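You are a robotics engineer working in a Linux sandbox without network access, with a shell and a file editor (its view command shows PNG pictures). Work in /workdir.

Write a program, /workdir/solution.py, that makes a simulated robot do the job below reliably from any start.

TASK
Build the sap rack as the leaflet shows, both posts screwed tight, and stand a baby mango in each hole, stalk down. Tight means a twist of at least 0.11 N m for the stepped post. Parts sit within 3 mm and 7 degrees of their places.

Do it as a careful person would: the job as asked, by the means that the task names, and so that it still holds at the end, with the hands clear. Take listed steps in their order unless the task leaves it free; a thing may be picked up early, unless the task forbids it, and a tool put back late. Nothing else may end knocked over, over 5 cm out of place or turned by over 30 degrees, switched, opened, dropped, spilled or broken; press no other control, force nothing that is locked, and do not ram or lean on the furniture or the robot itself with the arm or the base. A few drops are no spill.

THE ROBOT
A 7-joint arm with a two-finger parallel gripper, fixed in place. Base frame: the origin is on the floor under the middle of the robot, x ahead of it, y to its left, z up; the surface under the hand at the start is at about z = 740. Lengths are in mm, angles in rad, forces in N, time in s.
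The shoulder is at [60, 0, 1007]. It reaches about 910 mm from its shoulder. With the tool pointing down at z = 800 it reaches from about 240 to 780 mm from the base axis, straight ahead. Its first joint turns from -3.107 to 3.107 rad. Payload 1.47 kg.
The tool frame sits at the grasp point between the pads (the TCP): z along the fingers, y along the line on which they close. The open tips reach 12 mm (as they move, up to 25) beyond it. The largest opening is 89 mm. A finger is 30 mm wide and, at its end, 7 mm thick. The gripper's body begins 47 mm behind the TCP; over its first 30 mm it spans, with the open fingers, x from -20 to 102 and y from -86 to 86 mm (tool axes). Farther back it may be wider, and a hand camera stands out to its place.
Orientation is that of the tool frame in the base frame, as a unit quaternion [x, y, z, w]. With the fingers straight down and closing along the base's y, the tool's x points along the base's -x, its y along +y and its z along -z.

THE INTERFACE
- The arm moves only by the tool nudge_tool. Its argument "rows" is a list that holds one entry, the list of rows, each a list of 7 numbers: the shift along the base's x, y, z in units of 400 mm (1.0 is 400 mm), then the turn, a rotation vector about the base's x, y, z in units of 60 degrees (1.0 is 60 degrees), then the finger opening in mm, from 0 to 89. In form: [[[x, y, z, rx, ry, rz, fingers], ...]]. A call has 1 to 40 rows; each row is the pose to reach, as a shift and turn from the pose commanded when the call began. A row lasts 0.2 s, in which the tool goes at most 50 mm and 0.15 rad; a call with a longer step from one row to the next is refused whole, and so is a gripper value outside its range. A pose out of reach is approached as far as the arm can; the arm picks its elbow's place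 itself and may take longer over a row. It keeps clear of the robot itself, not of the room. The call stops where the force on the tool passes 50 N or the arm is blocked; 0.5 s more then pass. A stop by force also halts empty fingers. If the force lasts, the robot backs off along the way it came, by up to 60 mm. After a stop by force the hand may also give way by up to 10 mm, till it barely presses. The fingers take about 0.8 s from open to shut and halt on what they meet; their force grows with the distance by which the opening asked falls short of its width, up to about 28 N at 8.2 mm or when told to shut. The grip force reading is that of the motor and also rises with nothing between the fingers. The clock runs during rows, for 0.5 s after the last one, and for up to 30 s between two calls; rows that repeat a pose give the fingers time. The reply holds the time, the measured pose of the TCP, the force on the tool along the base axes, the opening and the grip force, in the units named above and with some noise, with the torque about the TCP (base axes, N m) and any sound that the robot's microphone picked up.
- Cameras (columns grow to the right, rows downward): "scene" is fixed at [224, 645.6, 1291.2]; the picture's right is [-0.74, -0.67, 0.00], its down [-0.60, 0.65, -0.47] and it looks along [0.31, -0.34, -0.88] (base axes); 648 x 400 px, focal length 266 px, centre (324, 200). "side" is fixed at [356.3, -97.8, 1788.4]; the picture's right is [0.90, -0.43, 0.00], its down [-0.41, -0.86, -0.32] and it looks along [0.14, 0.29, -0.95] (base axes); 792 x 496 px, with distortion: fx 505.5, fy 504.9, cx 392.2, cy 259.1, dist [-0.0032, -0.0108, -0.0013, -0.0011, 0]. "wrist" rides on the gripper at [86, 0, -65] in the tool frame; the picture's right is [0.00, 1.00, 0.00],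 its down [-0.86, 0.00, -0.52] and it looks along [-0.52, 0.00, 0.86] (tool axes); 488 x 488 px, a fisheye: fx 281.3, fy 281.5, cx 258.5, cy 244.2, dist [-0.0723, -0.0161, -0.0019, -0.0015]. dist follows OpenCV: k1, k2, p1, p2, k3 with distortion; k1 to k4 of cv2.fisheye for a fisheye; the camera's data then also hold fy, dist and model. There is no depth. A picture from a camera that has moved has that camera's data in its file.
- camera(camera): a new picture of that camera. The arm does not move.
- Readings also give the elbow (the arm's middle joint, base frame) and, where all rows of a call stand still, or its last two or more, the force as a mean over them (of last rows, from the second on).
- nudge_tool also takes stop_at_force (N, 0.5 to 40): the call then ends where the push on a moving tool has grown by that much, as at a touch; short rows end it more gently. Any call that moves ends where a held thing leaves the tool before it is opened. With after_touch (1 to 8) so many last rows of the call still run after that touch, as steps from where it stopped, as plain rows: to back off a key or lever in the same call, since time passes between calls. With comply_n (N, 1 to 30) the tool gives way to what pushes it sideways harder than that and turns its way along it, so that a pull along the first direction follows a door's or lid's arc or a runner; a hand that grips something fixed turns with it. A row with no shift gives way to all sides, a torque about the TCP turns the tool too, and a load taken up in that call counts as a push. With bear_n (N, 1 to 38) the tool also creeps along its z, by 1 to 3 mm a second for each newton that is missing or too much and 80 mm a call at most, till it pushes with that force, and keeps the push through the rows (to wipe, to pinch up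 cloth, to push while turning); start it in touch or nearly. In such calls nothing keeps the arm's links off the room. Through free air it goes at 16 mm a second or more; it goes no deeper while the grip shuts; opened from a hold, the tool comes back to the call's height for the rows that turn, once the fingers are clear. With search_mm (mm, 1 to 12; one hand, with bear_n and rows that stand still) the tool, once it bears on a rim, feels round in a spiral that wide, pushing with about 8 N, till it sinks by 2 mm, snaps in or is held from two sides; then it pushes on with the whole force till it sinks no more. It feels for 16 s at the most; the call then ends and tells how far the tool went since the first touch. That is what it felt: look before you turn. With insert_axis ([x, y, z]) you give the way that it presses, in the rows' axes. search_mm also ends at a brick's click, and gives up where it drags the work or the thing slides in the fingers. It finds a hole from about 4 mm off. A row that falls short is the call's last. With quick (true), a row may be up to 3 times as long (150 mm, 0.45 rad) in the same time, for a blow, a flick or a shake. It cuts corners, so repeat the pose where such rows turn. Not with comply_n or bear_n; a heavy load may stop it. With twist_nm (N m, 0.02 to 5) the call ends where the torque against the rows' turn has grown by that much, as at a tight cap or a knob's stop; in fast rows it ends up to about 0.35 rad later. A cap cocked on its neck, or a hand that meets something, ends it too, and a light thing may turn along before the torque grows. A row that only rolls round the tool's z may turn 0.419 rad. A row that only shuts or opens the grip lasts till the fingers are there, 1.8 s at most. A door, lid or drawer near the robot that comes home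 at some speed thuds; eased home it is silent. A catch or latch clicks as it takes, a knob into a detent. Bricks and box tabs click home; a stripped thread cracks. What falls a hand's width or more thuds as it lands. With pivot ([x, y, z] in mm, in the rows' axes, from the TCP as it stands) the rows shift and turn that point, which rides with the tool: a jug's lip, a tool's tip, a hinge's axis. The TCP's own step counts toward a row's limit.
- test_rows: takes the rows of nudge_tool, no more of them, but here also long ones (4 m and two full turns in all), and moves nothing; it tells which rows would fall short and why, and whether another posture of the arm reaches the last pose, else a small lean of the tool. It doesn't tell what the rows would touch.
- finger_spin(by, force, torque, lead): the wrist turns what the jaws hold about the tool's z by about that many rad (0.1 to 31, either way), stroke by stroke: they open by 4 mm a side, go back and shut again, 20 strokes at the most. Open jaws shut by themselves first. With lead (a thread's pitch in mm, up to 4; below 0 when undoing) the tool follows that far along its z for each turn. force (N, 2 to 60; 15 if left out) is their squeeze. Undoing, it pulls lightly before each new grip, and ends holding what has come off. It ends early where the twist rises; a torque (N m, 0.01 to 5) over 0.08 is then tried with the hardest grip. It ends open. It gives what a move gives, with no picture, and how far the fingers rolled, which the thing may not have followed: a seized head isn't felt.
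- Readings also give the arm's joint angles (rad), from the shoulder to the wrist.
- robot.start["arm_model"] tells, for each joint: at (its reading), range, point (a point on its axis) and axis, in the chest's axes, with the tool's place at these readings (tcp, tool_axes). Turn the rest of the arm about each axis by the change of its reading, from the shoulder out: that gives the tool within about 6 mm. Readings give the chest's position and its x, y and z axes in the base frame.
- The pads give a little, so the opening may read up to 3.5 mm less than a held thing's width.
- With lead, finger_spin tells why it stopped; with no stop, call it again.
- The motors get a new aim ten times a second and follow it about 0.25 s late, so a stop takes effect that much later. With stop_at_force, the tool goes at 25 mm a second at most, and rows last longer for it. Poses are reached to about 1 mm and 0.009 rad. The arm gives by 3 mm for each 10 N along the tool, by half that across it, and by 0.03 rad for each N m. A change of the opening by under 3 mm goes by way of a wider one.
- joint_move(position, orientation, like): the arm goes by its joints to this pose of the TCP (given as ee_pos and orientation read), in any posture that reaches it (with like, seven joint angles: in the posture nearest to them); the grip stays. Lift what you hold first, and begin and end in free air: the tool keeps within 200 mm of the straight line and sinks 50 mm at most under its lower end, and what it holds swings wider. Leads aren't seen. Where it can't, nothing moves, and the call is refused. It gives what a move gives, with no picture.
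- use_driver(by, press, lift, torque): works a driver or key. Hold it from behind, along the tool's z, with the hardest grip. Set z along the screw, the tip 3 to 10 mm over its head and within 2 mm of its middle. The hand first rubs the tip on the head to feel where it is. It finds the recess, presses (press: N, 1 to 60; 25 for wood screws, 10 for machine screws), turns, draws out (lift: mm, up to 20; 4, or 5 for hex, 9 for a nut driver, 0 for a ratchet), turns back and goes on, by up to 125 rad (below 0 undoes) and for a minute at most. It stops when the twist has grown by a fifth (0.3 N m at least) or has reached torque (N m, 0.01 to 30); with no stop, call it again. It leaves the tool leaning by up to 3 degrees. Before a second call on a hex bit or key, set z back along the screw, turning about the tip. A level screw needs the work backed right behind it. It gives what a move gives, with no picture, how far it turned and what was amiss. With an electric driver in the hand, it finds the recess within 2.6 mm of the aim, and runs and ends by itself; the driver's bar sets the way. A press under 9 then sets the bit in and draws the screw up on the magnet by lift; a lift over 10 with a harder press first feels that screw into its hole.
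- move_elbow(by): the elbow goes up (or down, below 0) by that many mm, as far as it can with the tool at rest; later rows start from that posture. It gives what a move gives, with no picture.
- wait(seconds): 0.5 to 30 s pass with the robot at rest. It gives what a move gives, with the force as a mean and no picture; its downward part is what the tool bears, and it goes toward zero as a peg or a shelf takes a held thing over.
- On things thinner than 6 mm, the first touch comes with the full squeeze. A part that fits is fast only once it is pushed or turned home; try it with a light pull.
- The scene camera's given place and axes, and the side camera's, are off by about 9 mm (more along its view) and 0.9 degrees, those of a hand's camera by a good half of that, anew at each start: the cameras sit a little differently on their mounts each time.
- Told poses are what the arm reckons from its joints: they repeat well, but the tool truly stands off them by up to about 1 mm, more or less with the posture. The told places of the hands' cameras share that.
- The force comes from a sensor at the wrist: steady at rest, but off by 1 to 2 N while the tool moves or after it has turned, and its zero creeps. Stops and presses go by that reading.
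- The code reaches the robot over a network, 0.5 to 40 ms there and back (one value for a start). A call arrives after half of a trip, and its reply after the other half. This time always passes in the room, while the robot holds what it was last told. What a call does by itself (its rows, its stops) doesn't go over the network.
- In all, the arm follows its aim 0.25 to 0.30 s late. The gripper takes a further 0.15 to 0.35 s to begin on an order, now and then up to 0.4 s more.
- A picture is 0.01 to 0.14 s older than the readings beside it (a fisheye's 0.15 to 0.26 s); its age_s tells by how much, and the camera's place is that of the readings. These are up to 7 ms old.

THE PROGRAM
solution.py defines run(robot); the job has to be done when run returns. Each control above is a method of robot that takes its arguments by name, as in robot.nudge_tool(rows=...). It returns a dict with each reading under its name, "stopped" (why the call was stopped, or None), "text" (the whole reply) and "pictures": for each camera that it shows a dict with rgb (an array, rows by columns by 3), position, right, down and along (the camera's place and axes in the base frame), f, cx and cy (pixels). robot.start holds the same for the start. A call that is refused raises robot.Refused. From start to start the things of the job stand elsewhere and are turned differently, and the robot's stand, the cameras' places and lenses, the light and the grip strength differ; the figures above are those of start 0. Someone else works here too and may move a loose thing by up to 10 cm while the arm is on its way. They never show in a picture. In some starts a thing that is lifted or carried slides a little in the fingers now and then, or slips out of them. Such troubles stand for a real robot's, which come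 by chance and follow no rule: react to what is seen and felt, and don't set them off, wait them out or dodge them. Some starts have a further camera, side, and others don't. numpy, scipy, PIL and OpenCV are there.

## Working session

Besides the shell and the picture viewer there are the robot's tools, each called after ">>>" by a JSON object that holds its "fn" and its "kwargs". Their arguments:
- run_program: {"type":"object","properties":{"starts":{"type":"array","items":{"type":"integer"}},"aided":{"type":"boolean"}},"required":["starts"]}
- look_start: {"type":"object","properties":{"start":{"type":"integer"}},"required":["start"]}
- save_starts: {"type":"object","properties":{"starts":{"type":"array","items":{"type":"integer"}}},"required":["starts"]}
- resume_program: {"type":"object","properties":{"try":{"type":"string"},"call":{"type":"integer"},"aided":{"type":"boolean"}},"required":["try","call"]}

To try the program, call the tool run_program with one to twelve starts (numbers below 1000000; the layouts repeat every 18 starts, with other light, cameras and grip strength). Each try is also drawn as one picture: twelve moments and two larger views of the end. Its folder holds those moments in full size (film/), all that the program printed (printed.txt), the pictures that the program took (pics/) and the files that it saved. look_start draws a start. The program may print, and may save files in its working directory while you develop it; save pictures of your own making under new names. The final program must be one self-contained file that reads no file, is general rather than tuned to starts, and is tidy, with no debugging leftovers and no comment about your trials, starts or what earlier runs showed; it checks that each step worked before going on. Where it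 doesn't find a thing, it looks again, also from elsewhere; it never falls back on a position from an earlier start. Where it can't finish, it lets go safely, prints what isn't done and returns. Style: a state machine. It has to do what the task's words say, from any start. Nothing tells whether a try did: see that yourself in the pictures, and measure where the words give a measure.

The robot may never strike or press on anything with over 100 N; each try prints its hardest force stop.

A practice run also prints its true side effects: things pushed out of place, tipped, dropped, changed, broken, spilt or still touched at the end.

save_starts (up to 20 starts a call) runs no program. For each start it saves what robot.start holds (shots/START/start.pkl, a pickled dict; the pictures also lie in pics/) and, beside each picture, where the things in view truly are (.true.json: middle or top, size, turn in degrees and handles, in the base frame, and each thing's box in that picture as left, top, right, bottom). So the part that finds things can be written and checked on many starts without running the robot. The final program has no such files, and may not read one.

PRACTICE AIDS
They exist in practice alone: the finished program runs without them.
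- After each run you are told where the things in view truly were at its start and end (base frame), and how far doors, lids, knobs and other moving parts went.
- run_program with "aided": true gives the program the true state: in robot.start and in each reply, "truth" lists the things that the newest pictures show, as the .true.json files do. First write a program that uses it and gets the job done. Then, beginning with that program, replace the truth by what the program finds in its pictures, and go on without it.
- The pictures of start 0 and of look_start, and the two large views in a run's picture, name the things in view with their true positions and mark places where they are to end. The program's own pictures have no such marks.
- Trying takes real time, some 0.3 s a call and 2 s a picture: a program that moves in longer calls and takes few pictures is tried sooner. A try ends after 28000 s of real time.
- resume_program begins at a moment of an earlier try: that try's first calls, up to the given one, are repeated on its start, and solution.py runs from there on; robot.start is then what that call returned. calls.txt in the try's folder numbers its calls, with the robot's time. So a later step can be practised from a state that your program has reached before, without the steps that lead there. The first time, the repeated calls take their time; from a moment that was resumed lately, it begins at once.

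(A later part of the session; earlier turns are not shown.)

View /workdir/v/a.png

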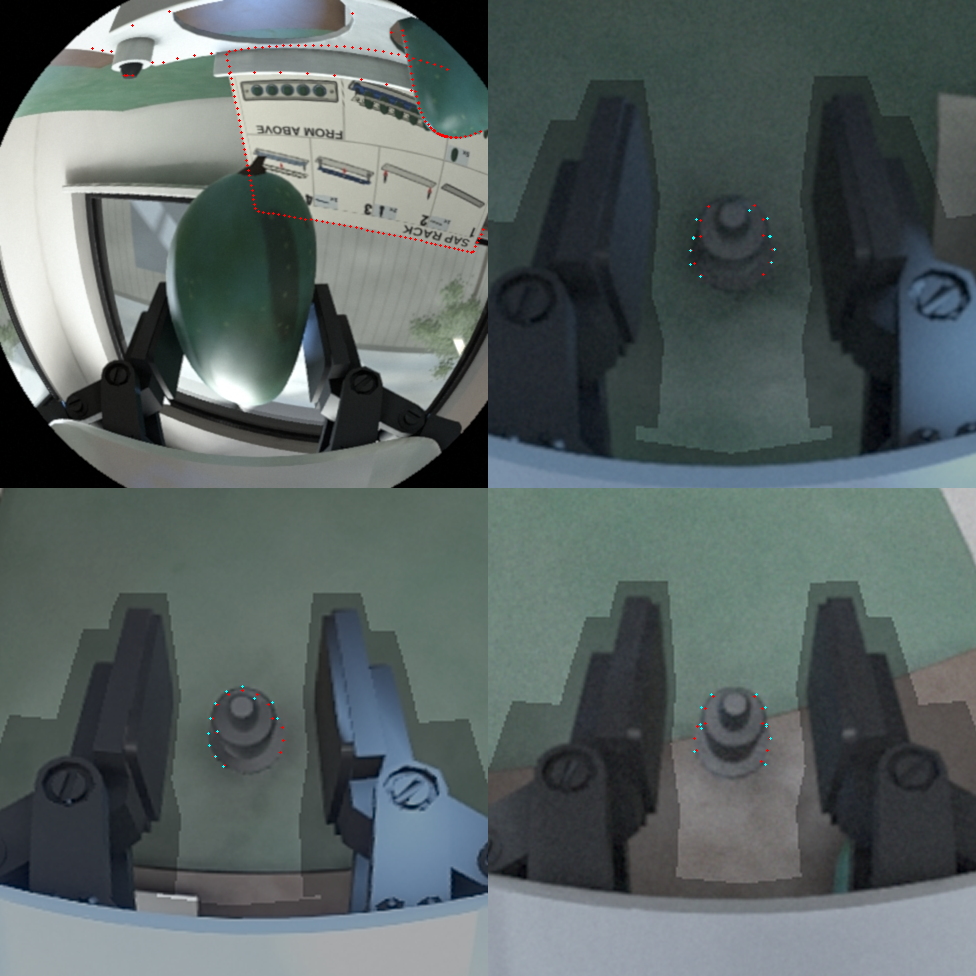

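```bash
cd /workdir && cat build.sh && cat ed.py && wc -l src/* && cat src/a_head.py src/b_shapes.py src/c_vision.py
```

```text
#!/bin/bash
cd /workdir; cat src/[a-z]_*.py > core.py; cat core.py hooks.py > solution.py; python3 -c "import core"
def sub(f,a,b):
    f='/workdir/src/'+[x for x in __import__('os').listdir('/workdir/src') if x.startswith(f)][0]
    s=open(f).read(); assert s.count(a)==1,(f,s.count(a),a); open(f,'w').write(s.replace(a,b))
  102 src/a_head.py
  282 src/b_shapes.py
  200 src/c_vision.py
  238 src/d_find.py
  134 src/e_arm.py
  153 src/f_plan.py
  267 src/g_parts.py
  552 src/h_job.py
 1928 total
"""Builds the sap rack and stands a baby mango, stalk down, in each of its holes.

Lengths are in mm, angles in rad, forces in N. Poses are 4 x 4 matrices in the base frame.
"""
import itertools
from dataclasses import dataclass, field
from functools import cached_property, lru_cache

import cv2
import numpy as np
from scipy.spatial.transform import Rotation

UP = np.array([0.0, 0.0, 1.0])
TABLE = 740.0


# ---------------------------------------------------------------- geometry

def pose(rotation=np.eye(3), position=(0, 0, 0)):
    T = np.eye(4)
    T[:3, :3], T[:3, 3] = rotation, position
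    return T


def turn(vector):
    return Rotation.from_rotvec(vector).as_matrix()


HALF_TURN = pose(turn(np.pi * UP))


def turn_between(A, B):
    """The rotation vector that takes the orientation of pose A to that of pose B."""
    return Rotation.from_matrix(B[..., :3, :3] @ np.swapaxes(A[..., :3, :3], -1, -2)).as_rotvec()


def flat_pose(position, yaw):
    return pose(turn(yaw * UP), position)


def axes_pose(x, z, position):
    """The pose with this z axis and with its x axis as near to x as can be."""
    z = unit(z)
    y = unit(np.cross(z, x))
    return pose(np.column_stack([np.cross(y, z), y, z]), position)


def hand_down(position, yaw, pitch=0.0):
    """A tool pose with the fingers down, and leaning by pitch toward yaw, where its camera looks."""
    return pose(turn(yaw * UP) @ turn([0, -pitch, 0]) @ np.diag([-1.0, 1, -1]), position)


def shifted(T, shift):
    T = np.array(T)
    T[..., :3, 3] += shift
    return T


def stepped(T, step):
    """T after a shift and a turn about its own origin, both along the base axes."""
    return pose(turn(step[3:]) @ T[:3, :3], T[:3, 3] + step[:3])


def inverse(T):
    return pose(T[:3, :3].T, -T[:3, :3].T @ T[:3, 3])


def place(T, points):
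    return np.asarray(points) @ T[:3, :3].T + T[:3, 3]


def place_each(poses, points):
    return points @ poses[:, :3, :3].transpose(0, 2, 1) + poses[:, None, :3, 3]


def local(T, points):
    return (np.asarray(points) - T[:3, 3]) @ T[:3, :3]


def length(v):
    return np.sqrt(np.sum(np.square(v), axis=-1))


def unit(v):
    v = np.asarray(v, float)
    return v / (length(v)[..., None] + 1e-12)


def degrees(*values):
    return np.radians(values)


def full_turn(step, upto=360):
    return np.radians(np.arange(0, upto, step))


def heading(v):
    return np.arctan2(v[1], v[0])


def angle_between(a, b):
    return np.arccos(np.clip(unit(a) @ unit(b), -1, 1))


# ---------------------------------------------------------------- shapes of the things

def block(*excess):
    """Signed distance to a solid, from how far a point lies beyond each of its bounds."""
    excess = np.broadcast_arrays(*excess)
    outside = np.sqrt(sum(np.maximum(e, 0) ** 2 for e in excess))
    return outside + np.minimum(np.maximum.reduce(excess), 0)


def span(value, low, high):
    return np.maximum(low - value, value - high)


def segment(start, end, spacing):
    start, end = np.array(start, float), np.array(end, float)
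    count = max(1, int(length(end - start) / spacing))
    points = start + np.outer((np.arange(count) + 0.5) / count, end - start)
    return np.hstack([points, np.tile(unit(end - start), (count, 1))])


def circle(x, z, radius, count):
    a = (np.arange(count) + 0.5) * 2 * np.pi / count
    c, s = np.cos(a), np.sin(a)
    return np.column_stack([x + radius * c, radius * s, z + 0 * a, -s, c, 0 * a])


class Shape:
    """A rigid body: a signed distance, and edges (point, tangent) that may form its outline."""
    cue = 'light'
    berth = 0.0
    middle = np.zeros(3)
    edges = np.zeros((0, 6))

    def distance(self, p):
        raise NotImplementedError

    @cached_property
    def skin(self):
        """Points all over the surface."""
        return np.vstack([self.outline(eye)[0][::3] for eye in 1000 * np.eye(3) + 1])

    @cached_property
    def size(self):
        return length(self.skin - self.middle).max()

    def gripped(self, across, gap):
        """The shape as it is between pads that close along `across`."""
        return self

    def edges_from(self, eye):
        return self.edges

    def outline(self, eye):
        """Points of the outline as seen from eye, with their outward normals."""
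        edges = self.edges_from(eye)
        points, ray = edges[:, :3], unit(edges[:, :3] - eye)
        normal = np.cross(edges[:, 3:], ray)
        clear = length(normal) > 0.25
        points, ray, normal = points[clear], ray[clear], unit(normal[clear])
        along = (ray[:, None] * np.arange(-28, 28.1, 0.8)[:, None]).astype(np.float32)

        def meets(start, rows):
            return self.distance(start[rows, None].astype(np.float32) + along[rows]).min(1) < 0

        every = np.ones(len(points), bool)
        ahead, behind = meets(points + 0.7 * normal, every), meets(points - 0.7 * normal, every)
        normal[ahead] *= -1
        rim = ahead != behind
        rim[rim] = ~meets(points + 2.5 * normal, rim)
        return points[rim], normal[rim]


class Rail(Shape):
    """A channel with five holes and an eye at each end. Origin: the middle of its underside."""
    HALF, HEIGHT, PLATE, WALL, WALL_HALF, PITCH, EYE_AT = 224.0, 18.0, 4.0, 3.6, 184.0, 76.0, 208.0

    def __init__(self, name, cue, width, hole, eye, collar, seat):
        self.name, self.cue, self.width, self.seat = name, cue, width, seat
        self.hole, self.eye, self.collar = hole / 2, eye / 2, collar / 2
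        x, y, w, edges = self.HALF, width / 2, self.WALL_HALF, []
        lower = [0] if cue == 'blue' else []        # a white rail's shaded sides show no clear lower edge
        for z in lower + [self.PLATE]:
            edges += [circle(k * self.PITCH, z, self.hole, 20) for k in range(-2, 3)]
            for s in (-1, 1):
                edges.append(segment((s * x, -y, z), (s * x, y, z), 7))
                edges += [segment((s * w, t * y, z), (s * x, t * y, z), 10) for t in (-1, 1)]
                if not collar:
                    edges.append(circle(s * self.EYE_AT, z, self.eye, 12))
        for s in (-1, 1):
            for at, z in [(y, z) for z in lower + [self.HEIGHT]] + [(y - self.WALL, self.HEIGHT)]:
                edges.append(segment((-w, s * at, z), (w, s * at, z), 12))
        self.edges = np.vstack(edges)

    def distance(self, p):
        x, y, z = np.abs(p[..., 0]), np.abs(p[..., 1]), p[..., 2]
        to_hole = np.hypot(x - self.PITCH * np.minimum(np.round(x / self.PITCH), 2), y)
        to_eye = np.hypot(x - self.EYE_AT, y)
        half = self.width / 2
        bounds = np.maximum.reduce([x - self.HALF, y - half, self.hole - to_hole, self.eye - to_eye])
        d = np.minimum(block(bounds, span(z, 0, self.PLATE)),
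                       block(x - self.WALL_HALF, span(y, half - self.WALL, half), span(z, 0, self.HEIGHT)))
        if self.collar:
            d = np.minimum(d, block(span(to_eye, self.eye, self.collar), span(z, 0, 17)))
        return d


class Tray(Shape):
    """The drip tray. Origin: the middle of its underside."""
    name = 'drip tray'
    HALF, HALF_WIDTH, HEIGHT, FLOOR, STUD_TOP = 235.0, 55.0, 16.0, 4.0, 15.0

    def __init__(self):
        x, y, z = self.HALF, self.HALF_WIDTH, self.HEIGHT - 1
        self.edges = np.vstack([part for s in (-1, 1) for part in (
            segment((15 - x, s * y, z), (x - 15, s * y, z), 10), segment((s * x, 15 - y, z), (s * x, y - 15, z), 4))])

    def distance(self, p):
        rim = np.maximum(np.abs(p[..., 0]) - self.HALF, np.abs(p[..., 1]) - self.HALF_WIDTH)
        return np.minimum(block(rim, span(p[..., 2], 0, self.FLOOR)),
                          block(span(rim, -7, 0), span(p[..., 2], 0, self.HEIGHT)))

    def outline(self, eye):
        points, tangent = self.edges[:, :3], self.edges[:, 3:]
        normal = unit(np.cross(tangent, points - eye))
        outward = np.cross(tangent, UP)
        outward *= np.sign(np.sum(outward * points, 1))[:, None]
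        return points, normal * np.sign(np.sum(normal * outward, 1))[:, None]


class Post(Shape):
    """The stepped post. Origin: the middle of its foot's underside, z toward the pin."""
    name = 'stepped post'
    cue = 'dark'
    STEPS = ((16.0, 0.0, 22.0), (10.0, 22.0, 80.0), (5.0, 80.0, 97.0), (3.0, 97.0, 102.0))
    HEIGHT, SHAFT = 102.0, 20.0
    middle = np.array([0, 0, 40.0])

    def distance(self, p):
        r = np.hypot(p[..., 0], p[..., 1])
        return np.minimum.reduce([block(r - radius, span(p[..., 2], low, high)) for radius, low, high in self.STEPS])

    def edges_from(self, eye):
        edges = [circle(0, z, 15.6, 18) for z in (0.4, 21.6)] + [circle(0, 79.2, 9.4, 12), circle(0, 101.7, 2.2, 6)]
        for radius, low, high in self.STEPS[:3]:
            spread = np.arccos(min(1, radius / (np.hypot(*eye[:2]) + 1e-9)))
            for a in heading(eye) + np.array([-spread, spread]):
                x, y = radius * np.cos(a), radius * np.sin(a)
                edges.append(segment((x, y, low + 1), (x, y, high - 1), 3))
        return np.vstack(edges)


class Mango(Shape):
    """A baby mango. Origin: its middle, z from the stalk to the tip, x to where both ends bend."""
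    name = 'baby mango'
    cue = 'green'
    HALF, FLATNESS = 54.6, 0.9
    SEAT_POINT = np.array([3.0, 0, -43.0])      # the middle of the girth on which it sits in a hole
    WIDE = (-2.0, -2.1, 5.8, -4.35, 26.6)
    BEND = (2.2, 2.75, 5.5, -0.35, -0.45)

    def __init__(self):
        t, a = np.meshgrid(np.sin(np.linspace(-1.54, 1.54, 51)), np.arange(60) * np.pi / 30, indexing='ij')
        self.grid = self.surface(t, a)
        self.normals = unit(np.cross(self.surface(t, a + 1e-4) - self.grid, self.surface(t + 1e-6, a) - self.grid))

    def surface(self, t, a):
        radius = np.polyval(self.WIDE, t) * np.sqrt(1 - t * t)
        return np.stack([np.polyval(self.BEND, t) + radius * np.cos(a), self.FLATNESS * radius * np.sin(a), self.HALF * t], -1)

    def distance(self, p):
        t = p[..., 2] / self.HALF
        wide = np.polyval(self.WIDE, np.clip(t, -1, 1))
        x, y = (p[..., 0] - np.polyval(self.BEND, np.clip(t, -1, 1))) / wide, p[..., 1] / (self.FLATNESS * wide)
        k = np.sqrt(x * x + y * y + t * t) + 1e-6
        return k * (k - 1) / (np.sqrt((x / wide) ** 2 + (y / (self.FLATNESS * wide)) ** 2 + (t / self.HALF) ** 2) + 1e-9)

    def width_between(self, hold):
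        """How wide it is where the pads of a tool at this pose would meet it."""
        x, y, z = local(hold, self.grid.reshape(-1, 3)).T
        between = y[(np.abs(x) < 15) & (z < finger_reach(50) + 5.5)]
        return np.ptp(between) if len(between) else 50.0

    def gripped(self, across, gap):
        squeezed, depth = Mango(), self.grid @ across
        squeezed.grid = self.grid - max(1 - (gap + 0.6) / np.ptp(depth), 0) * (depth - (depth.max() + depth.min()) / 2)[..., None] * across
        return squeezed

    def outline(self, eye):
        points, normals = self.grid.reshape(-1, 3), self.normals.reshape(-1, 3)
        seen = local(axes_pose([0.6, 0.7, 0.4], -eye, eye), points)
        hull = cv2.convexHull((1000 * seen[:, :2] / seen[:, 2:]).astype(np.float32), returnPoints=False)[:, 0]
        return points[hull], normals[hull]


class Leaflet(Shape):
    """A stiff sheet that leans on a strut. Origin: the middle of its lower edge, y to its back."""
    name = 'leaflet'
    cue = 'colour'
    berth = 6.0
    HALF, BACK, HEIGHT, DEPTH = 210.0, 134.0, 265.0, 193.0

    def __init__(self):
        x, y, z = self.HALF, self.BACK, self.HEIGHT
        corners = [(-x, 0, 0), (x, 0, 0), (x, y, z), (-x, y, z)]
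        self.edges = np.vstack([segment(corners[k - 1], corners[k], 10) for k in range(4)])

    def distance(self, p):
        front = (p[..., 2] * self.BACK - p[..., 1] * self.HEIGHT) / np.hypot(self.BACK, self.HEIGHT)
        return block(np.abs(p[..., 0]) - self.HALF, np.maximum(front, p[..., 2] - self.HEIGHT), p[..., 1] - self.DEPTH)

    def outline(self, eye):
        points = self.edges[:, :3]
        normal = unit(np.cross(self.edges[:, 3:], points - eye))
        return points, normal * np.sign(np.sum(normal * (points - points.mean(0)), 1))[:, None]


class Slab(Shape):
    """A box. Origin: the middle of its underside."""
    name = 'slab'
    cue = 'orange'

    def __init__(self, half_x, half_y, height, berth=0.0):
        self.half, self.height, self.berth = np.array([half_x, half_y]), height, berth
        corners = self.half * [(-1, -1), (1, -1), (1, 1), (-1, 1)]
        self.edges = np.vstack([segment((*corners[k - 1], z), (*corners[k], z), 15) for k in range(4) for z in (0, height)])

    def distance(self, p):
        return block(np.abs(p[..., 0]) - self.half[0], np.abs(p[..., 1]) - self.half[1], span(p[..., 2], 0, self.height))


REST = Rail('rest rail', 'blue', width=56.0, hole=39.5, eye=22.0, collar=0.0, seat=22.0)
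GUIDE = Rail('guide rail', 'light', width=78.0, hole=62.0, eye=12.0, collar=18.0, seat=80.0)
TRAY, POST, MANGO, LEAFLET, BOARD = Tray(), Post(), Mango(), Leaflet(), Slab(450.0, 180.0, 8.0)
SHIRTS = Slab(146.0, 189.0, 40.0, berth=8.0)


@dataclass(eq=False)
class Thing:
    """A shape at a pose. Its riders are the parts fitted to it, which move with it."""
    shape: Shape
    pose: np.ndarray
    riders: list = field(default_factory=list)
    tried: list = field(default_factory=list)       # the tool poses at which the hand has gone for it
    likeness: float = 0.0
    setbacks: int = 0
    misses: int = 0
    straightenings: int = 0
    in_the_way: bool = False
    inspected: bool = False
    came_from: np.ndarray = 0.0
    doubted_at: np.ndarray = 0.0

    def move_to(self, new_pose):
        for rider in self.riders:
            rider.pose = new_pose @ inverse(self.pose) @ rider.pose
        self.pose = new_pose

    @property
    def pieces(self):
        """The thing and those of its riders that are firmly part of it."""
        return [self] + [rider for rider in self.riders if rider.shape is not MANGO]

    @property
    def at(self):
        return self.pose[:3, 3]

    @property
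    def middle(self):
        return place(self.pose, self.shape.middle)

    @property
    def axis(self):
        return self.pose[:3, 2]

    @property
    def stands(self):
        return self.axis[2] > 0.8

    def distance(self, points):
        return self.shape.distance(local(self.pose, points))


# ---------------------------------------------------------------- pictures

CUES = {'light': (0.33, 0.33, 0.33), 'dark': (-0.1, -0.9, 0.1), 'blue': (-1, 0, 1), 'green': (-1.7, 2.4, -0.7),
        'not blue': (-0.5, 2, -1.5), 'paper': (2, -1.3, 0), 'orange': (1, -0.5, -0.5),
        'colour': ((0.27, 0.27, 0.27), (-1.6, 1.6, 0), (0, 1, -1))}


def finger_reach(gap):
    """How far the fingertips stand beyond the TCP at this opening."""
    return 25 - 13 * (max(gap - 5, 0) / 84) ** 2.2


def hand_boxes(gap):
    """The fingers, their links and the palm as (low corner, high corner) in the tool frame."""
    y, tip = gap / 2, finger_reach(gap)
    side = [((-15, y, tip - 12), (15, y + 7, tip)), ((-15, y, tip - 38), (15, y + 12, tip - 12)),
            ((-15, y - 3, tip - 52), (15, y + 21, tip - 36)), ((-9, y, tip - 90), (9, y + 43, tip - 48))]
    mirrored = [((a[0], -b[1], a[2]), (b[0], -a[1], b[2])) for a, b in side]
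    return side + mirrored + [((-24, y, -100), (24, y + 26, -47)) for y in (-52, -26, 0, 26)]


def sample(image, uv):
    uv = np.asarray(uv, np.float32)
    grid = uv.reshape(-1, uv.shape[-2], 2) if uv.ndim > 2 else uv[:, None]
    values = cv2.remap(image, grid, None, cv2.INTER_LINEAR, borderMode=cv2.BORDER_CONSTANT)
    return values.reshape(uv.shape[:-1] + image.shape[2:])


def camera_pose(picture):
    return axes_pose(picture['right'], picture['along'], picture['position'])


class View:
    """A picture by the hand's fisheye. `mount` corrects its told pose, alike for all pictures."""

    def __init__(self, picture, mount, tool, gap):
        self.told = camera_pose(picture)
        self.mount, self.tool = mount, tool
        self.focal = np.array([picture['f'], picture.get('fy', picture['f'])])
        self.centre = np.array([picture['cx'], picture['cy']])
        self.bend = picture['dist'][:4]
        self.rgb = cv2.GaussianBlur(picture['rgb'].astype(np.float32) / 255, (0, 0), 0.6)
        self.cues = {}
        self.open = np.zeros(self.rgb.shape[:2], np.float32)
        self.open[4:-4, 4:-4] = 1
        self.mask_hand(gap)

    @property
    def pose(self):
        return self.told @ self.mount.correction

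    def project(self, points):
        p = local(self.pose, points)
        radius = length(p[..., :2]) + 1e-9
        angle = np.arctan2(radius, p[..., 2])
        bent = np.where(angle < 1.3, angle * np.polyval([*self.bend[::-1], 1], angle ** 2), 3 * angle)
        return self.centre + self.focal * p[..., :2] * (bent / radius)[..., None]

    def mask_hand(self, gap):
        rows, columns = np.indices(self.open.shape)
        self.open[np.hypot(columns - self.centre[0], rows - self.centre[1]) > 0.92 * self.focal[0]] = 0
        slack = 1.5 if self.mount.known else 6.0
        for low, high in hand_boxes(gap):
            ticks = [np.linspace(a - slack, b + slack, 4) for a, b in zip(low, high)]
            uv = self.project(place(self.tool, np.array(list(itertools.product(*ticks)))))
            cv2.fillConvexPoly(self.open, cv2.convexHull(np.round(uv).astype(np.int32)), 0)

    def cue(self, name):
        """A picture in which the named quality of a thing is high."""
        if name not in self.cues:
            self.cues[name] = np.log(self.rgb + 0.035) @ np.array(CUES[name], np.float32).T
            if name == 'green':
                self.cues[name] = np.minimum(self.cues[name], self.cue('not blue') + 0.45)
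        return self.cues[name]

    def plan(self, image, points):
        """The image at these points in space, and whether each of them is in sight."""
        uv = self.project(points)
        return sample(image, uv), sample(self.open, uv) > 0.99


@dataclass
class Mount:
    correction: np.ndarray
    known: bool = False


# ---------------------------------------------------------------- fitting shapes to pictures

@dataclass
class Match:
    """Outline points, the pixels that each moves per mm, and how far off its edge was found."""
    points: np.ndarray
    slope: np.ndarray
    offset: np.ndarray
    strength: np.ndarray


def visible_outline(thing, view, others):
    eye = view.pose[:3, 3]
    points, normals = thing.shape.outline(local(thing.pose, eye))
    world = place(thing.pose, points)
    keep = sample(view.open, view.project(world)) > 0.99 if len(world) else np.zeros(0, bool)
    for other in others:
        sight = thing.middle - eye
        nearest = eye + sight * np.clip((other.middle - eye) @ sight / (sight @ sight), 0, 1)
        if other is not thing and keep.any() and length(other.middle - nearest) < other.shape.size + thing.shape.size:
            rays = world[keep, None] + unit(eye - world[keep])[:, None] * np.arange(3, 140, 3.0)[:, None]
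            keep[keep] = other.distance(rays).min(1) > 1.0
    return points[keep], normals[keep]


def match_edges(thing, view, outline, reach):
    """Looks across the outline, `reach` pixels to each side, for the picture's edges."""
    points, normals = place(thing.pose, outline[0]), outline[1] @ thing.pose[:3, :3].T
    uv = view.project(points)
    jacobian = np.stack([view.project(points + step) - uv for step in 0.1 * np.eye(3)], -1) * 10
    tangent = np.einsum('nij,nj->ni', jacobian, unit(np.cross(normals, points - view.pose[:3, 3])))
    across = unit(np.column_stack([tangent[:, 1], -tangent[:, 0]]))
    across *= np.sign(np.einsum('ni,nij,nj->n', across, jacobian, normals))[:, None]
    ticks = np.arange(-reach - 2.5, reach + 2.6, 0.5)
    lines = uv[:, None] + ticks[:, None] * across[:, None]

    def profile(image):
        return sum(sample(image, lines + k * unit(tangent)[:, None]) for k in (-1, 0, 1)) / 3

    cue = profile(view.cue(thing.shape.cue))
    rise = cue[:, :-4] - cue[:, 4:]
    rise = length(rise) if rise.ndim == 3 else rise
    rise = (rise * (sample(view.open, lines)[:, 2:-2] > 0.99))[:, 3:-3]
    middle = ticks[5:-5]
    appeal = np.sqrt(np.maximum(rise, 0)) * np.exp(-0.5 * (middle / (reach + 1)) ** 2)
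    if thing.shape is TRAY:                     # the outermost of the rim's several edges
        appeal = (rise > 0.1) * (rise >= cv2.dilate(rise, np.ones((1, 3)))) * (middle + reach + 1)
    best = np.argmax(appeal, 1)
    rows = np.arange(len(points))[:, None]
    strength = rise[rows[:, 0], best] * (best > 0) * (best < len(middle) - 1)
    colours = profile(view.rgb)[rows, best[:, None] + np.arange(1, 10)]
    steps = np.maximum(np.einsum('nkc,nc->nk', np.diff(colours, axis=1), colours[:, -1] - colours[:, 0]), 0) ** 2
    offset = middle[best] + steps @ np.arange(-1.75, 2, 0.5) / (steps.sum(1) + 1e-12)
    return Match(points, np.einsum('ni,nij->nj', across, jacobian), offset, strength)


def held_near(start, shift, tilt, spin=None, height=None, pivot=(0, 0, 0)):
    """A prior that keeps a thing near a pose: its point `pivot` in place, and its tilt and spin about its own z axis."""
    weights = np.zeros((6, 6))
    weights[:3] = np.hstack([np.eye(3), np.cross(np.eye(3), start[:3, :3] @ pivot).T]) / np.array([[shift], [shift], [height or shift]])
    weights[3:, 3:] = np.diag(1 / np.array([tilt, tilt, spin or tilt])) @ start[:3, :3].T
    return start, weights


def fit(things, views, priors, reaches=(8, 4, 2), others=(), mount=None):
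    """Moves the things (and the camera's mount, if given) till their outlines meet the pictures' edges."""
    size = 6 * len(things) + 6
    for reach in reaches:
        pairs = [(k, piece, view, visible_outline(piece, view, others))
                 for k, thing in enumerate(things) for piece in thing.pieces for view in views]
        for _ in range(3):
            rows, offsets, weights = [np.zeros((0, size))], [[]], [[]]
            for k, piece, view, outline in pairs:
                if len(outline[0]) < 4:
                    continue
                m = match_edges(piece, view, outline, reach)
                row = np.zeros((len(m.points), size))
                row[:, 6 * k:6 * k + 6] = np.hstack([m.slope, np.cross(m.points - things[k].at, m.slope)])
                if view.mount is mount:
                    R, eye = view.pose[:3, :3], view.pose[:3, 3]
                    row[:, -6:] = -np.hstack([m.slope @ R, np.cross(m.points - eye, m.slope) @ R])
                rows.append(row)
                offsets.append(m.offset)
                weights.append(np.clip(m.strength / 0.25, 0, 1))
            A, b, w = np.vstack(rows), np.concatenate(offsets), np.concatenate(weights)
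            pulls = [(k, weight, np.r_[start[:3, 3] - things[k].at, turn_between(things[k].pose, start)])
                     for k, (start, weight) in enumerate(priors)]
            drift = np.zeros(6) if mount is None else -np.r_[mount.correction[:3, 3], turn_between(pose(), mount.correction)]
            pulls.append((len(things), np.diag([1 / 6] * 3 + [1 / 0.015] * 3), drift))
            H, g = np.zeros((size, size)), np.zeros(size)
            for k, weight, error in pulls:
                H[6 * k:6 * k + 6, 6 * k:6 * k + 6] = weight.T @ weight
                g[6 * k:6 * k + 6] = weight.T @ weight @ error
            step = np.zeros(size)
            for scale in (0.6, 0.3, 0.2, 0.2):
                robust = w / (1 + ((b - A @ step) / (0.2 + scale * reach)) ** 2) ** 2
                step = np.linalg.solve(H + A.T @ (A * robust[:, None]), g + A.T @ (robust * b))
            for k, thing in enumerate(things):
                thing.move_to(stepped(thing.pose, step[6 * k:6 * k + 6]))
            if mount is not None:
                mount.correction = mount.correction @ stepped(pose(), step[-6:])


def edge_support(thing, view, others=()):
    """The share of the outline in sight that lies on an edge, and how many points are in sight."""
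    outline = visible_outline(thing, view, others)
    if len(outline[0]) < 4:
        return 0.0, 0
    m = match_edges(thing, view, outline, 4)
    near = np.abs(m.offset) < np.maximum(1.2, 0.9 * length(m.slope))
    return float(np.mean(np.clip(m.strength / 0.2, 0, 1) * near)), len(m.offset)
```

```bash
cd /workdir && cat src/d_find.py src/e_arm.py
```

```text
# ---------------------------------------------------------------- finding things

class Chart:
    """A square patch seen from above at any height, merged from several pictures."""

    def __init__(self, views, centre, half, step):
        ticks = np.arange(-half, half + 1, step)
        self.views, self.step, self.levels = views, step, {}
        self.xy = np.stack(np.meshgrid(ticks + centre[0], ticks + centre[1]), -1)

    def blur(self, image, mm):
        return cv2.GaussianBlur(image, (0, 0), mm / self.step)

    def under(self, things):
        """The part of the chart that these things cover."""
        covered = np.zeros(self.xy.shape[:2], np.uint8)
        for thing in things:
            cells = (place(thing.pose, thing.shape.skin)[:, :2] - self.xy[0, 0]) / self.step
            cv2.fillConvexPoly(covered, cv2.convexHull(cells.astype(np.int32)), 1)
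        return covered > 0

    def on(self, thing):
        """The chart's x and y in a thing's frame."""
        return np.moveaxis((self.xy - thing.at[:2]) @ thing.pose[:2, :2], -1, 0)

    def level(self, z, cue):
        """Three layers: the edges' doubled direction (two of them), and where the cue stands out."""
        if (z, cue) not in self.levels:
            points = np.dstack([self.xy, np.full(self.xy.shape[:2], z)])
            total, weights = 0, 1e-3
            for view in self.views:
                uv = view.project(points)
                seen = cv2.erode((sample(view.open, uv) > 0.99).astype(np.float32), np.ones((5, 5)))
                colours = self.blur(sample(view.cue('colour'), uv), 2)
                dx, dy = (cv2.Sobel(colours, -1, *d) / (8 * self.step) for d in ((1, 0), (0, 1)))
                xx, yy, xy = ((a * b).sum(-1) for a, b in ((dx, dx), (dy, dy), (dx, dy)))
                edges = np.dstack([xx - yy, 2 * xy]) / (xx + yy + 0.012 ** 2)[..., None]
                value = sample(view.cue(cue), uv)
                sight = view.pose[:3, 3] - points
                weight = seen * np.maximum(sight[..., 2], 0) ** 2 * 300 ** 2 / length(sight) ** 4
                usual = np.median(value[weight >= 0.1 * weight.max()])
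                around = np.maximum(self.blur(value * seen, 35) / (self.blur(seen, 35) + 1e-6), usual)
                contrast = np.tanh(np.maximum(value - around, 0) / 0.4)
                total, weights = total + np.dstack([edges, contrast]) * weight[..., None], weights + weight
            self.levels[z, cue] = (total / weights[..., None]).astype(np.float32)
        return self.levels[z, cue]


@dataclass
class Stance:
    """A way in which a shape rests on a level surface, and how to spot it there."""
    shape: Shape
    rest: np.ndarray
    levels: tuple
    turns: np.ndarray
    size: float
    cue: str
    cue_share: float

    def templates(self, step):
        """For each level, a picture of the shape's edge directions and of its inside less its surround."""
        count = int((self.size + 25) / step)
        ticks = np.arange(-count, count + 1) * step
        xy = np.stack(np.meshgrid(ticks, ticks), -1)
        points, normals = self.shape.outline(local(self.rest, [1, 1, 1500]))
        points, normals = place(self.rest, points), unit((normals @ self.rest[:3, :3].T)[:, :2])
        for z in self.levels:
            near = np.abs(points[:, 2] - z) < 16
            edges = np.zeros(xy.shape, np.float32)
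            for p, n in zip(np.round(points[near, :2] / step).astype(int) + count, normals[near]):
                edges[p[1], p[0]] += np.array([n[0] ** 2 - n[1] ** 2, 2 * n[0] * n[1]]) / near.sum()
            depth = self.shape.distance(local(self.rest, np.dstack([xy, np.full(xy.shape[:2], z)])))
            inside, around = depth < 0, (depth > 3) & (depth < 18)
            region = inside / max(inside.sum(), 1) - around / max(around.sum(), 1)
            yield z, np.dstack([cv2.GaussianBlur(edges, (0, 0), 0.8) * (1 - self.cue_share), region * self.cue_share]).astype(np.float32)

    def candidates(self, chart, floor, allowed, count):
        """The poses on the chart that suit this stance best."""
        best, best_yaw = np.full(chart.xy.shape[:2], -9.0), np.zeros(chart.xy.shape[:2])
        layers = [(cv2.split(chart.level(floor + z, self.cue)), template) for z, template in self.templates(chart.step)]
        for yaw in self.turns:
            score = 0
            for maps, template in layers:
                middle = (len(template) - 1) / 2
                a, b, region = cv2.split(cv2.warpAffine(template, cv2.getRotationMatrix2D((middle, middle), -np.degrees(yaw), 1), template.shape[:2]))
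                c, s = np.cos(2 * yaw), np.sin(2 * yaw)
                for image, kernel in zip(maps, (c * a - s * b, s * a + c * b, region)):
                    score = score + cv2.filter2D(image, -1, kernel, borderType=cv2.BORDER_CONSTANT) / len(layers)
            for side in (-1, 1):        # what goes on beyond its ends is a long edge, and not the thing
                onward = np.array([[1, 0, np.cos(yaw)], [0, 1, np.sin(yaw)]]) * [1, 1, side * 1.6 * self.size / chart.step]
                score = score - 0.5 * cv2.warpAffine(np.maximum(score, 0), onward, score.shape[::-1])
            best_yaw[score > best] = yaw
            best = np.maximum(best, score)
        best[~allowed] = -9
        found = []
        while len(found) < count and best.max() > 0.08:
            peak = np.unravel_index(np.argmax(best), best.shape)
            found.append((best[peak], Thing(self.shape, flat_pose([*chart.xy[peak], floor], best_yaw[peak]) @ self.rest)))
            best[length(chart.xy - chart.xy[peak]) < 35] = -9
        return found


def lying(slope, height):
    """The pose of a long thing on its side, z along x and sloping down by `slope`, y up."""
    return axes_pose([0, 1, 0], [np.cos(slope), 0, -np.sin(slope)], (0, 0, height))


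STANCES = {
    REST: [Stance(REST, pose(position=(0, 0, 6)), (8,), full_turn(2, 180), 228, 'blue', 0.7)],
    GUIDE: [Stance(GUIDE, pose(position=(0, 0, 6)), (8,), full_turn(2, 180), 228, 'light', 0.6)],
    TRAY: [Stance(TRAY, pose(), (3,), full_turn(2, 180), 242, 'light', 0.4)],
    LEAFLET: [Stance(LEAFLET, pose(), (2,), full_turn(3), 285, 'paper', 0.6)],
    SHIRTS: [Stance(SHIRTS, pose(), (10, 30), full_turn(3, 180), 236, 'orange', 0.7)],
    MANGO: [Stance(MANGO, lying(0.105, 23.5), (24,), full_turn(12), 56, 'green', 0.5)],
    POST: [Stance(POST, pose(), (12, 45, 70), full_turn(1, 1), 16, 'dark', 1.0),
           Stance(POST, lying(0.103, 14.1) @ pose(position=(0, 0, -40)), (13,), full_turn(12), 64, 'dark', 0.7)],
}


def likeness(thing, views, others):
    """How well the pictures bear out a thing at its pose, from 0 to 1. Too little outline in sight counts against it."""
    supports = [edge_support(piece, view, others) for piece in thing.pieces for view in views]
    return sum(share * count for share, count in supports) / max(sum(count for _, count in supports), 25)


def is_green(thing, view):
    colours, seen = view.plan(view.rgb, place(thing.pose, 0.6 * thing.shape.skin))
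    red, green, blue = np.log(np.median(colours[seen], 0) + 0.035) if seen.any() else np.zeros(3)
    return green > red + 0.08 and green > blue - 0.15


def best_views(thing, views, others, count):
    """The pictures that show most of a thing, largest."""
    def worth(view):
        points = place(thing.pose, visible_outline(thing, view, others)[0])
        return np.sum(1 / length(points - view.pose[:3, 3]))
    ranked = sorted(((worth(view), k) for k, view in enumerate(views)), reverse=True)
    return [views[k] for value, k in ranked[:count] if value > 0.2 * ranked[0][0]]


def resting_prior(thing):
    """Leaves a thing free to slide and turn on its surface, and a little to rock."""
    if thing.shape is MANGO and thing.stands:
        return held_near(thing.pose, 1.5, 0.15, 0.4, 2, Mango.SEAT_POINT)
    if thing.shape is POST and thing.stands:
        return held_near(thing.pose, 25, 0.01, 0.001, 2)
    rock = {MANGO: 0.15, POST: 0.02, REST: 0.15, GUIDE: 0.05}.get(thing.shape, 0.002)
    return thing.pose, np.diag(1 / np.array([25, 25, {TRAY: 1, SHIRTS: 0.1}.get(thing.shape, 5), rock, rock, 0.4]))


def misfit(thing, views, others):
    """The outline's mean distance from the pictures' edges in mm, with missing edges counted as far."""
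    outlines = [(view, visible_outline(thing, view, others)) for view in views]
    matches = [match_edges(thing, view, outline, 4) for view, outline in outlines if len(outline[0]) > 3]
    errors = [np.where(m.strength > 0.06, np.minimum(np.abs(m.offset) / length(m.slope), 2), 2) for m in matches]
    return np.concatenate(errors).mean() if errors else 2.0


def settle(thing, views, others, reaches=(10, 5, 3, 2)):
    """Fits a resting thing, trying the ways round that look alike from afar. Gives its likeness."""
    views = best_views(thing, views, others, 3)
    ways = [thing.pose]
    if thing.shape is MANGO:
        ways += [thing.pose @ HALF_TURN]
    if thing.shape in (MANGO, POST) and abs(thing.axis[2]) < 0.5:
        across = turn(np.pi * unit(UP - thing.axis * thing.axis[2]))
        ways += [pose(across @ T[:3, :3], thing.middle - across @ T[:3, :3] @ thing.shape.middle) for T in ways]
    if thing.shape is POST and not thing.stands:        # its shadow is as dark as it is
        ways = [shifted(T, aside * np.cross(UP, thing.axis)) for T in ways for aside in (-8, 0, 8)]
        reaches = reaches[1:]
    fitted = []
    for way in ways:
        thing.pose = way
        fit([thing], views, [resting_prior(thing)], reaches, others)
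        fitted.append((misfit(thing, views, others) if len(ways) > 1 else 0, thing.pose))
    thing.pose = min(fitted, key=lambda pair: pair[0])[1]
    resting = -7 < place(thing.pose, thing.shape.skin)[:, 2].min() - TABLE < 125
    coloured = thing.shape is not MANGO or bool(views) and is_green(thing, views[0])
    thing.likeness = likeness(thing, views, others) * resting * coloured
    return thing.likeness


def seated_mango(seat, spin, lean=(0, 0, 0)):
    """The pose of a mango in a seat, turned by `spin` and leaning by a rotation vector."""
    return seat @ pose(turn(lean) @ turn(spin * UP) @ turn([0, 0.04, 0]), Mango.SEAT_POINT[2] * UP) @ pose(position=-Mango.SEAT_POINT)


def spin_in(seat, thing):
    return heading(thing.pose[:3, 0] @ seat[:3, :3])


def settle_in_seat(mango, seat, views, others):
    """Fits a mango that stands in a hole, trying the ways it may lean. Gives its likeness."""
    spin, fitted = spin_in(seat, mango), []
    leans = [(0, 0, 0), (0.16, 0, 0), (-0.16, 0, 0), (0, 0.16, 0), (0, -0.16, 0)]
    for turned, lean in itertools.product((0, np.pi / 2, -np.pi / 2, np.pi), leans):
        mango.pose = seated_mango(seat, spin + turned, lean)
        fit([mango], views, [resting_prior(mango)], (8, 4, 2), others)
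        fitted.append((misfit(mango, views, others), mango.pose))
        if lean == leans[-1] and min(error for error, _ in fitted) < 0.6:
            break
    mango.pose = min(fitted, key=lambda pair: pair[0])[1]
    mango.likeness = likeness(mango, views, others)
    return mango.likeness


def fit_in_hand(shape, hold, view, gap, others):
    """The part between the pads as the picture shows it, or None if the fingers hide it. It may have slid or swung."""
    shape, fitted = shape.gripped(hold[:3, 1], gap), []
    if len(visible_outline(Thing(shape, view.tool @ inverse(hold)), view, others)[0]) < 20:
        return None
    weights = np.diag(1 / np.array([1.5, 1, 1.5, 0.02, 0.04, 0.02])) @ np.kron(np.eye(2), view.tool[:3, :3].T)
    for slide, swing in [(0, 0), (0, 0.25), (0, -0.25), (12, 0), (0, 0.55), (0, -0.55)]:
        thing = Thing(shape, shifted(view.tool @ pose(turn([0, swing, 0])) @ inverse(hold), -slide * UP))
        for reaches in ((14, 7), (4, 3)):
            fit([thing], [view], [(thing.pose, weights)], reaches, others)
        thing.likeness = likeness(thing, [view], others)
        fitted.append(thing)
        if thing.likeness > 0.75:
            break
    return max(fitted, key=lambda thing: thing.likeness + 0.12 * (thing is fitted[0]))


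def discover(shape, chart, allowed, others, count, least):
    """Up to `count` new things of a shape on the chart's allowed part, the likeliest first."""
    suspects = []
    for stance in STANCES[shape]:
        for score, thing in stance.candidates(chart, TABLE + (0 if shape in (LEAFLET, SHIRTS) else 6), allowed, count + 7):
            if settle(thing, chart.views, others) > least:
                suspects.append((thing.likeness + 0.5 * score, thing))
    found = []
    for _, thing in sorted(suspects, key=lambda pair: -pair[0]):
        core = place(thing.pose, (thing.shape.skin + thing.shape.middle) / 2)
        if not any(np.mean(other.distance(core) < 0) > 0.15 for other in found + [o for o in others if o.shape is not BOARD]):
            found.append(thing)
    return found[:count]


# ---------------------------------------------------------------- the arm

class Setback(Exception):
    """A step did not work out."""


def tool_pose(reading):
    return pose(Rotation.from_quat(reading['orientation']).as_matrix(), reading['ee_pos'])


class Kinematics:
    """The chain of joints, from the model that the robot tells. Works on many postures at once."""
    STRAIGHT_ELBOW, EASY_MARGIN = 0.4, 0.65
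    WRISTS = [(0, 1.1, -2), (0, 1.1, 0), (0, 1.1, 2), (1.5, 0.9, -1.5), (-1.5, 0.9, 1.5), (1.2, 0.6, 1.8), (-1.2, 0.6, -1.8)]

    def __init__(self, start):
        model = start['arm_model']
        chest = pose(np.transpose(start['chest axes']), start['chest position'])
        self.at = np.array(model['at'])
        self.low, self.high = np.array(model['range']).T
        self.low[3] = self.STRAIGHT_ELBOW
        self.points, self.axes = place(chest, model['point']), unit(model['axis']) @ chest[:3, :3].T
        self.tool = chest @ pose(np.transpose(model['tool_axes']), model['tcp'])
        self.shoulder = self.points[1]
        self.twists = np.zeros((7, 4, 4))
        self.twists[:, :3, :3] = np.cross(np.eye(3), self.axes[:, None])
        self.twists[:, :3, 3] = np.cross(self.points, self.axes)

    def forward(self, joints):
        """The tool's poses, and for each joint a point on its axis and that axis."""
        T, points, axes = np.tile(np.eye(4), (len(joints), 1, 1)), [], []
        for j, twist in enumerate(self.twists):
            points.append(T[:, :3, :3] @ self.points[j] + T[:, :3, 3])
            axes.append(T[:, :3, :3] @ self.axes[j])
            angle = (joints[:, j] - self.at[j])[:, None, None]
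            T = T @ (np.eye(4) + np.sin(angle) * twist + (1 - np.cos(angle)) * (twist @ twist))
        return T @ self.tool, np.stack(points, 1), np.stack(axes, 1)

    def within_reach(self, tools):
        """Whether the outstretched arm could bring its wrist to where each of these poses needs it."""
        wrist = local(self.tool, self.points[5])
        shoulder = np.einsum('ni,nij->nj', self.shoulder - tools[:, :3, 3], tools[:, :3, :3])
        stretch = length(self.points[3] - self.shoulder) + length(self.points[5] - self.points[3])
        return np.hypot(length(shoulder[:, :2]) - length(wrist[:2]), shoulder[:, 2] - wrist[2]) < stretch - 2

    def unease(self, joints):
        """For each joint, how far it is pressed toward a limit, or the elbow swung aside."""
        beyond = joints - np.clip(joints, self.low + self.EASY_MARGIN, self.high - self.EASY_MARGIN)
        beyond[:, 2] += 0.15 * joints[:, 2]
        return beyond

    def solve(self, tools, joints, rounds=40, turned=1.0):
        """Postures for these poses, starting from the given ones, and their strain (inf if there is none).

        With `turned` at 0 only the positions count.
        """
        for k in range(rounds + 1):
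            reached, points, axes = self.forward(joints)
            error = np.hstack([(tools - reached)[:, :3, 3] / 300, turned * turn_between(reached, tools)])[..., None]
            J = np.concatenate([np.cross(axes, reached[:, None, :3, 3] - points) / 300, turned * axes], 2)
            early = k < rounds - 6
            ease = -0.7 * early * turned * self.unease(joints)[..., None]
            Jt = J.transpose(0, 2, 1)
            step = (J @ np.linalg.solve(Jt @ J + (2e-3 if early else 1e-5) * np.eye(6), error - Jt @ ease) + ease)[..., 0]
            step *= 0.4 / np.maximum(np.abs(step).max(1, keepdims=True), 0.4)
            joints = np.clip(joints + step, self.low + 0.12, self.high - 0.12)
        return joints, np.where(length(error[..., 0]) < 2e-3, np.sum((self.unease(joints) / 0.3) ** 2, 1), np.inf)

    def postures(self, tools, near):
        """The easiest posture for each pose, with a liking for those near a given one."""
        wrists = place_each(tools, np.array([[0, 0, -120.0]]))[:, 0] - self.shoulder
        seeds = np.array([[[heading(at), 0.2, 0, 1.9, *wrist] for wrist in self.WRISTS] for at in wrists]).reshape(-1, 7)
        joints, strain = self.solve(np.repeat(tools, len(self.WRISTS), 0), seeds)
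        costs = (strain + 0.3 * length(joints - near)).reshape(len(tools), -1)
        best = np.arange(len(tools)) * len(self.WRISTS) + costs.argmin(1)
        return joints[best], costs.min(1)


class Arm:
    """The robot's controls in terms of tool poses. Moves give why they stopped early, or None."""

    def __init__(self, robot):
        self.robot = robot
        self.mount = Mount(pose())
        self.opening = 89.0
        self.take(robot.start)
        self.camera = inverse(self.pose) @ camera_pose(robot.start['pictures']['wrist'])

    def take(self, reading):
        self.reading, self.pose, self.joints = reading, tool_pose(reading), np.array(reading['joint angles'])
        self.gap, self.squeeze = reading['finger_gap'], reading['gripper_force']
        return reading['stopped']

    def call(self, control, **arguments):
        try:
            return self.take(getattr(self.robot, control)(**arguments))
        except self.robot.Refused as refusal:
            raise Setback(f'the robot refused a move ({refusal})') from None

    def follow(self, poses, **options):
        rows = [[*(T[:3, 3] - self.pose[:3, 3]) / 400, *turn_between(self.pose, T) / (np.pi / 3), self.opening] for T in poses]
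        return self.call('nudge_tool', rows=[np.array(rows).tolist()], **options)

    def move(self, goal, step=20.0, **options):
        """Goes in a straight line, by `step` mm a row."""
        change = np.r_[goal[:3, 3] - self.pose[:3, 3], turn_between(self.pose, goal)]
        count = int(np.clip(max(length(change[:3]) / step, length(change[3:]) / 0.08) + 1, 1, 39))
        return self.follow([stepped(self.pose, change * (k + 1) / count) for k in range(count)] + [goal], **options)

    def shift(self, shift, step=20.0, **options):
        return self.move(shifted(self.pose, shift), step, **options)

    def swing(self, tool, joints):
        quaternion = Rotation.from_matrix(tool[:3, :3]).as_quat()
        return self.call('joint_move', position=tool[:3, 3].tolist(), orientation=quaternion.tolist(), like=joints.tolist())

    def fingers(self, opening, rows=3):
        self.opening = float(np.clip(opening, 0, 89))
        return self.follow([self.pose] * rows)

    def pinch(self, width):
        """Grips a soft thing of about this width gently, in one stroke if that is enough."""
        self.fingers(width - 6)
        for _ in range(2):
            self.call('wait', seconds=0.5)
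            if self.squeeze > 4:
                break
            self.fingers(self.opening - 4 + self.squeeze / 4.5)

    def look(self):
        self.call('wait', seconds=0.5)
        return View(self.robot.camera(camera='wrist')['pictures']['wrist'], self.mount, self.pose, self.gap)
```

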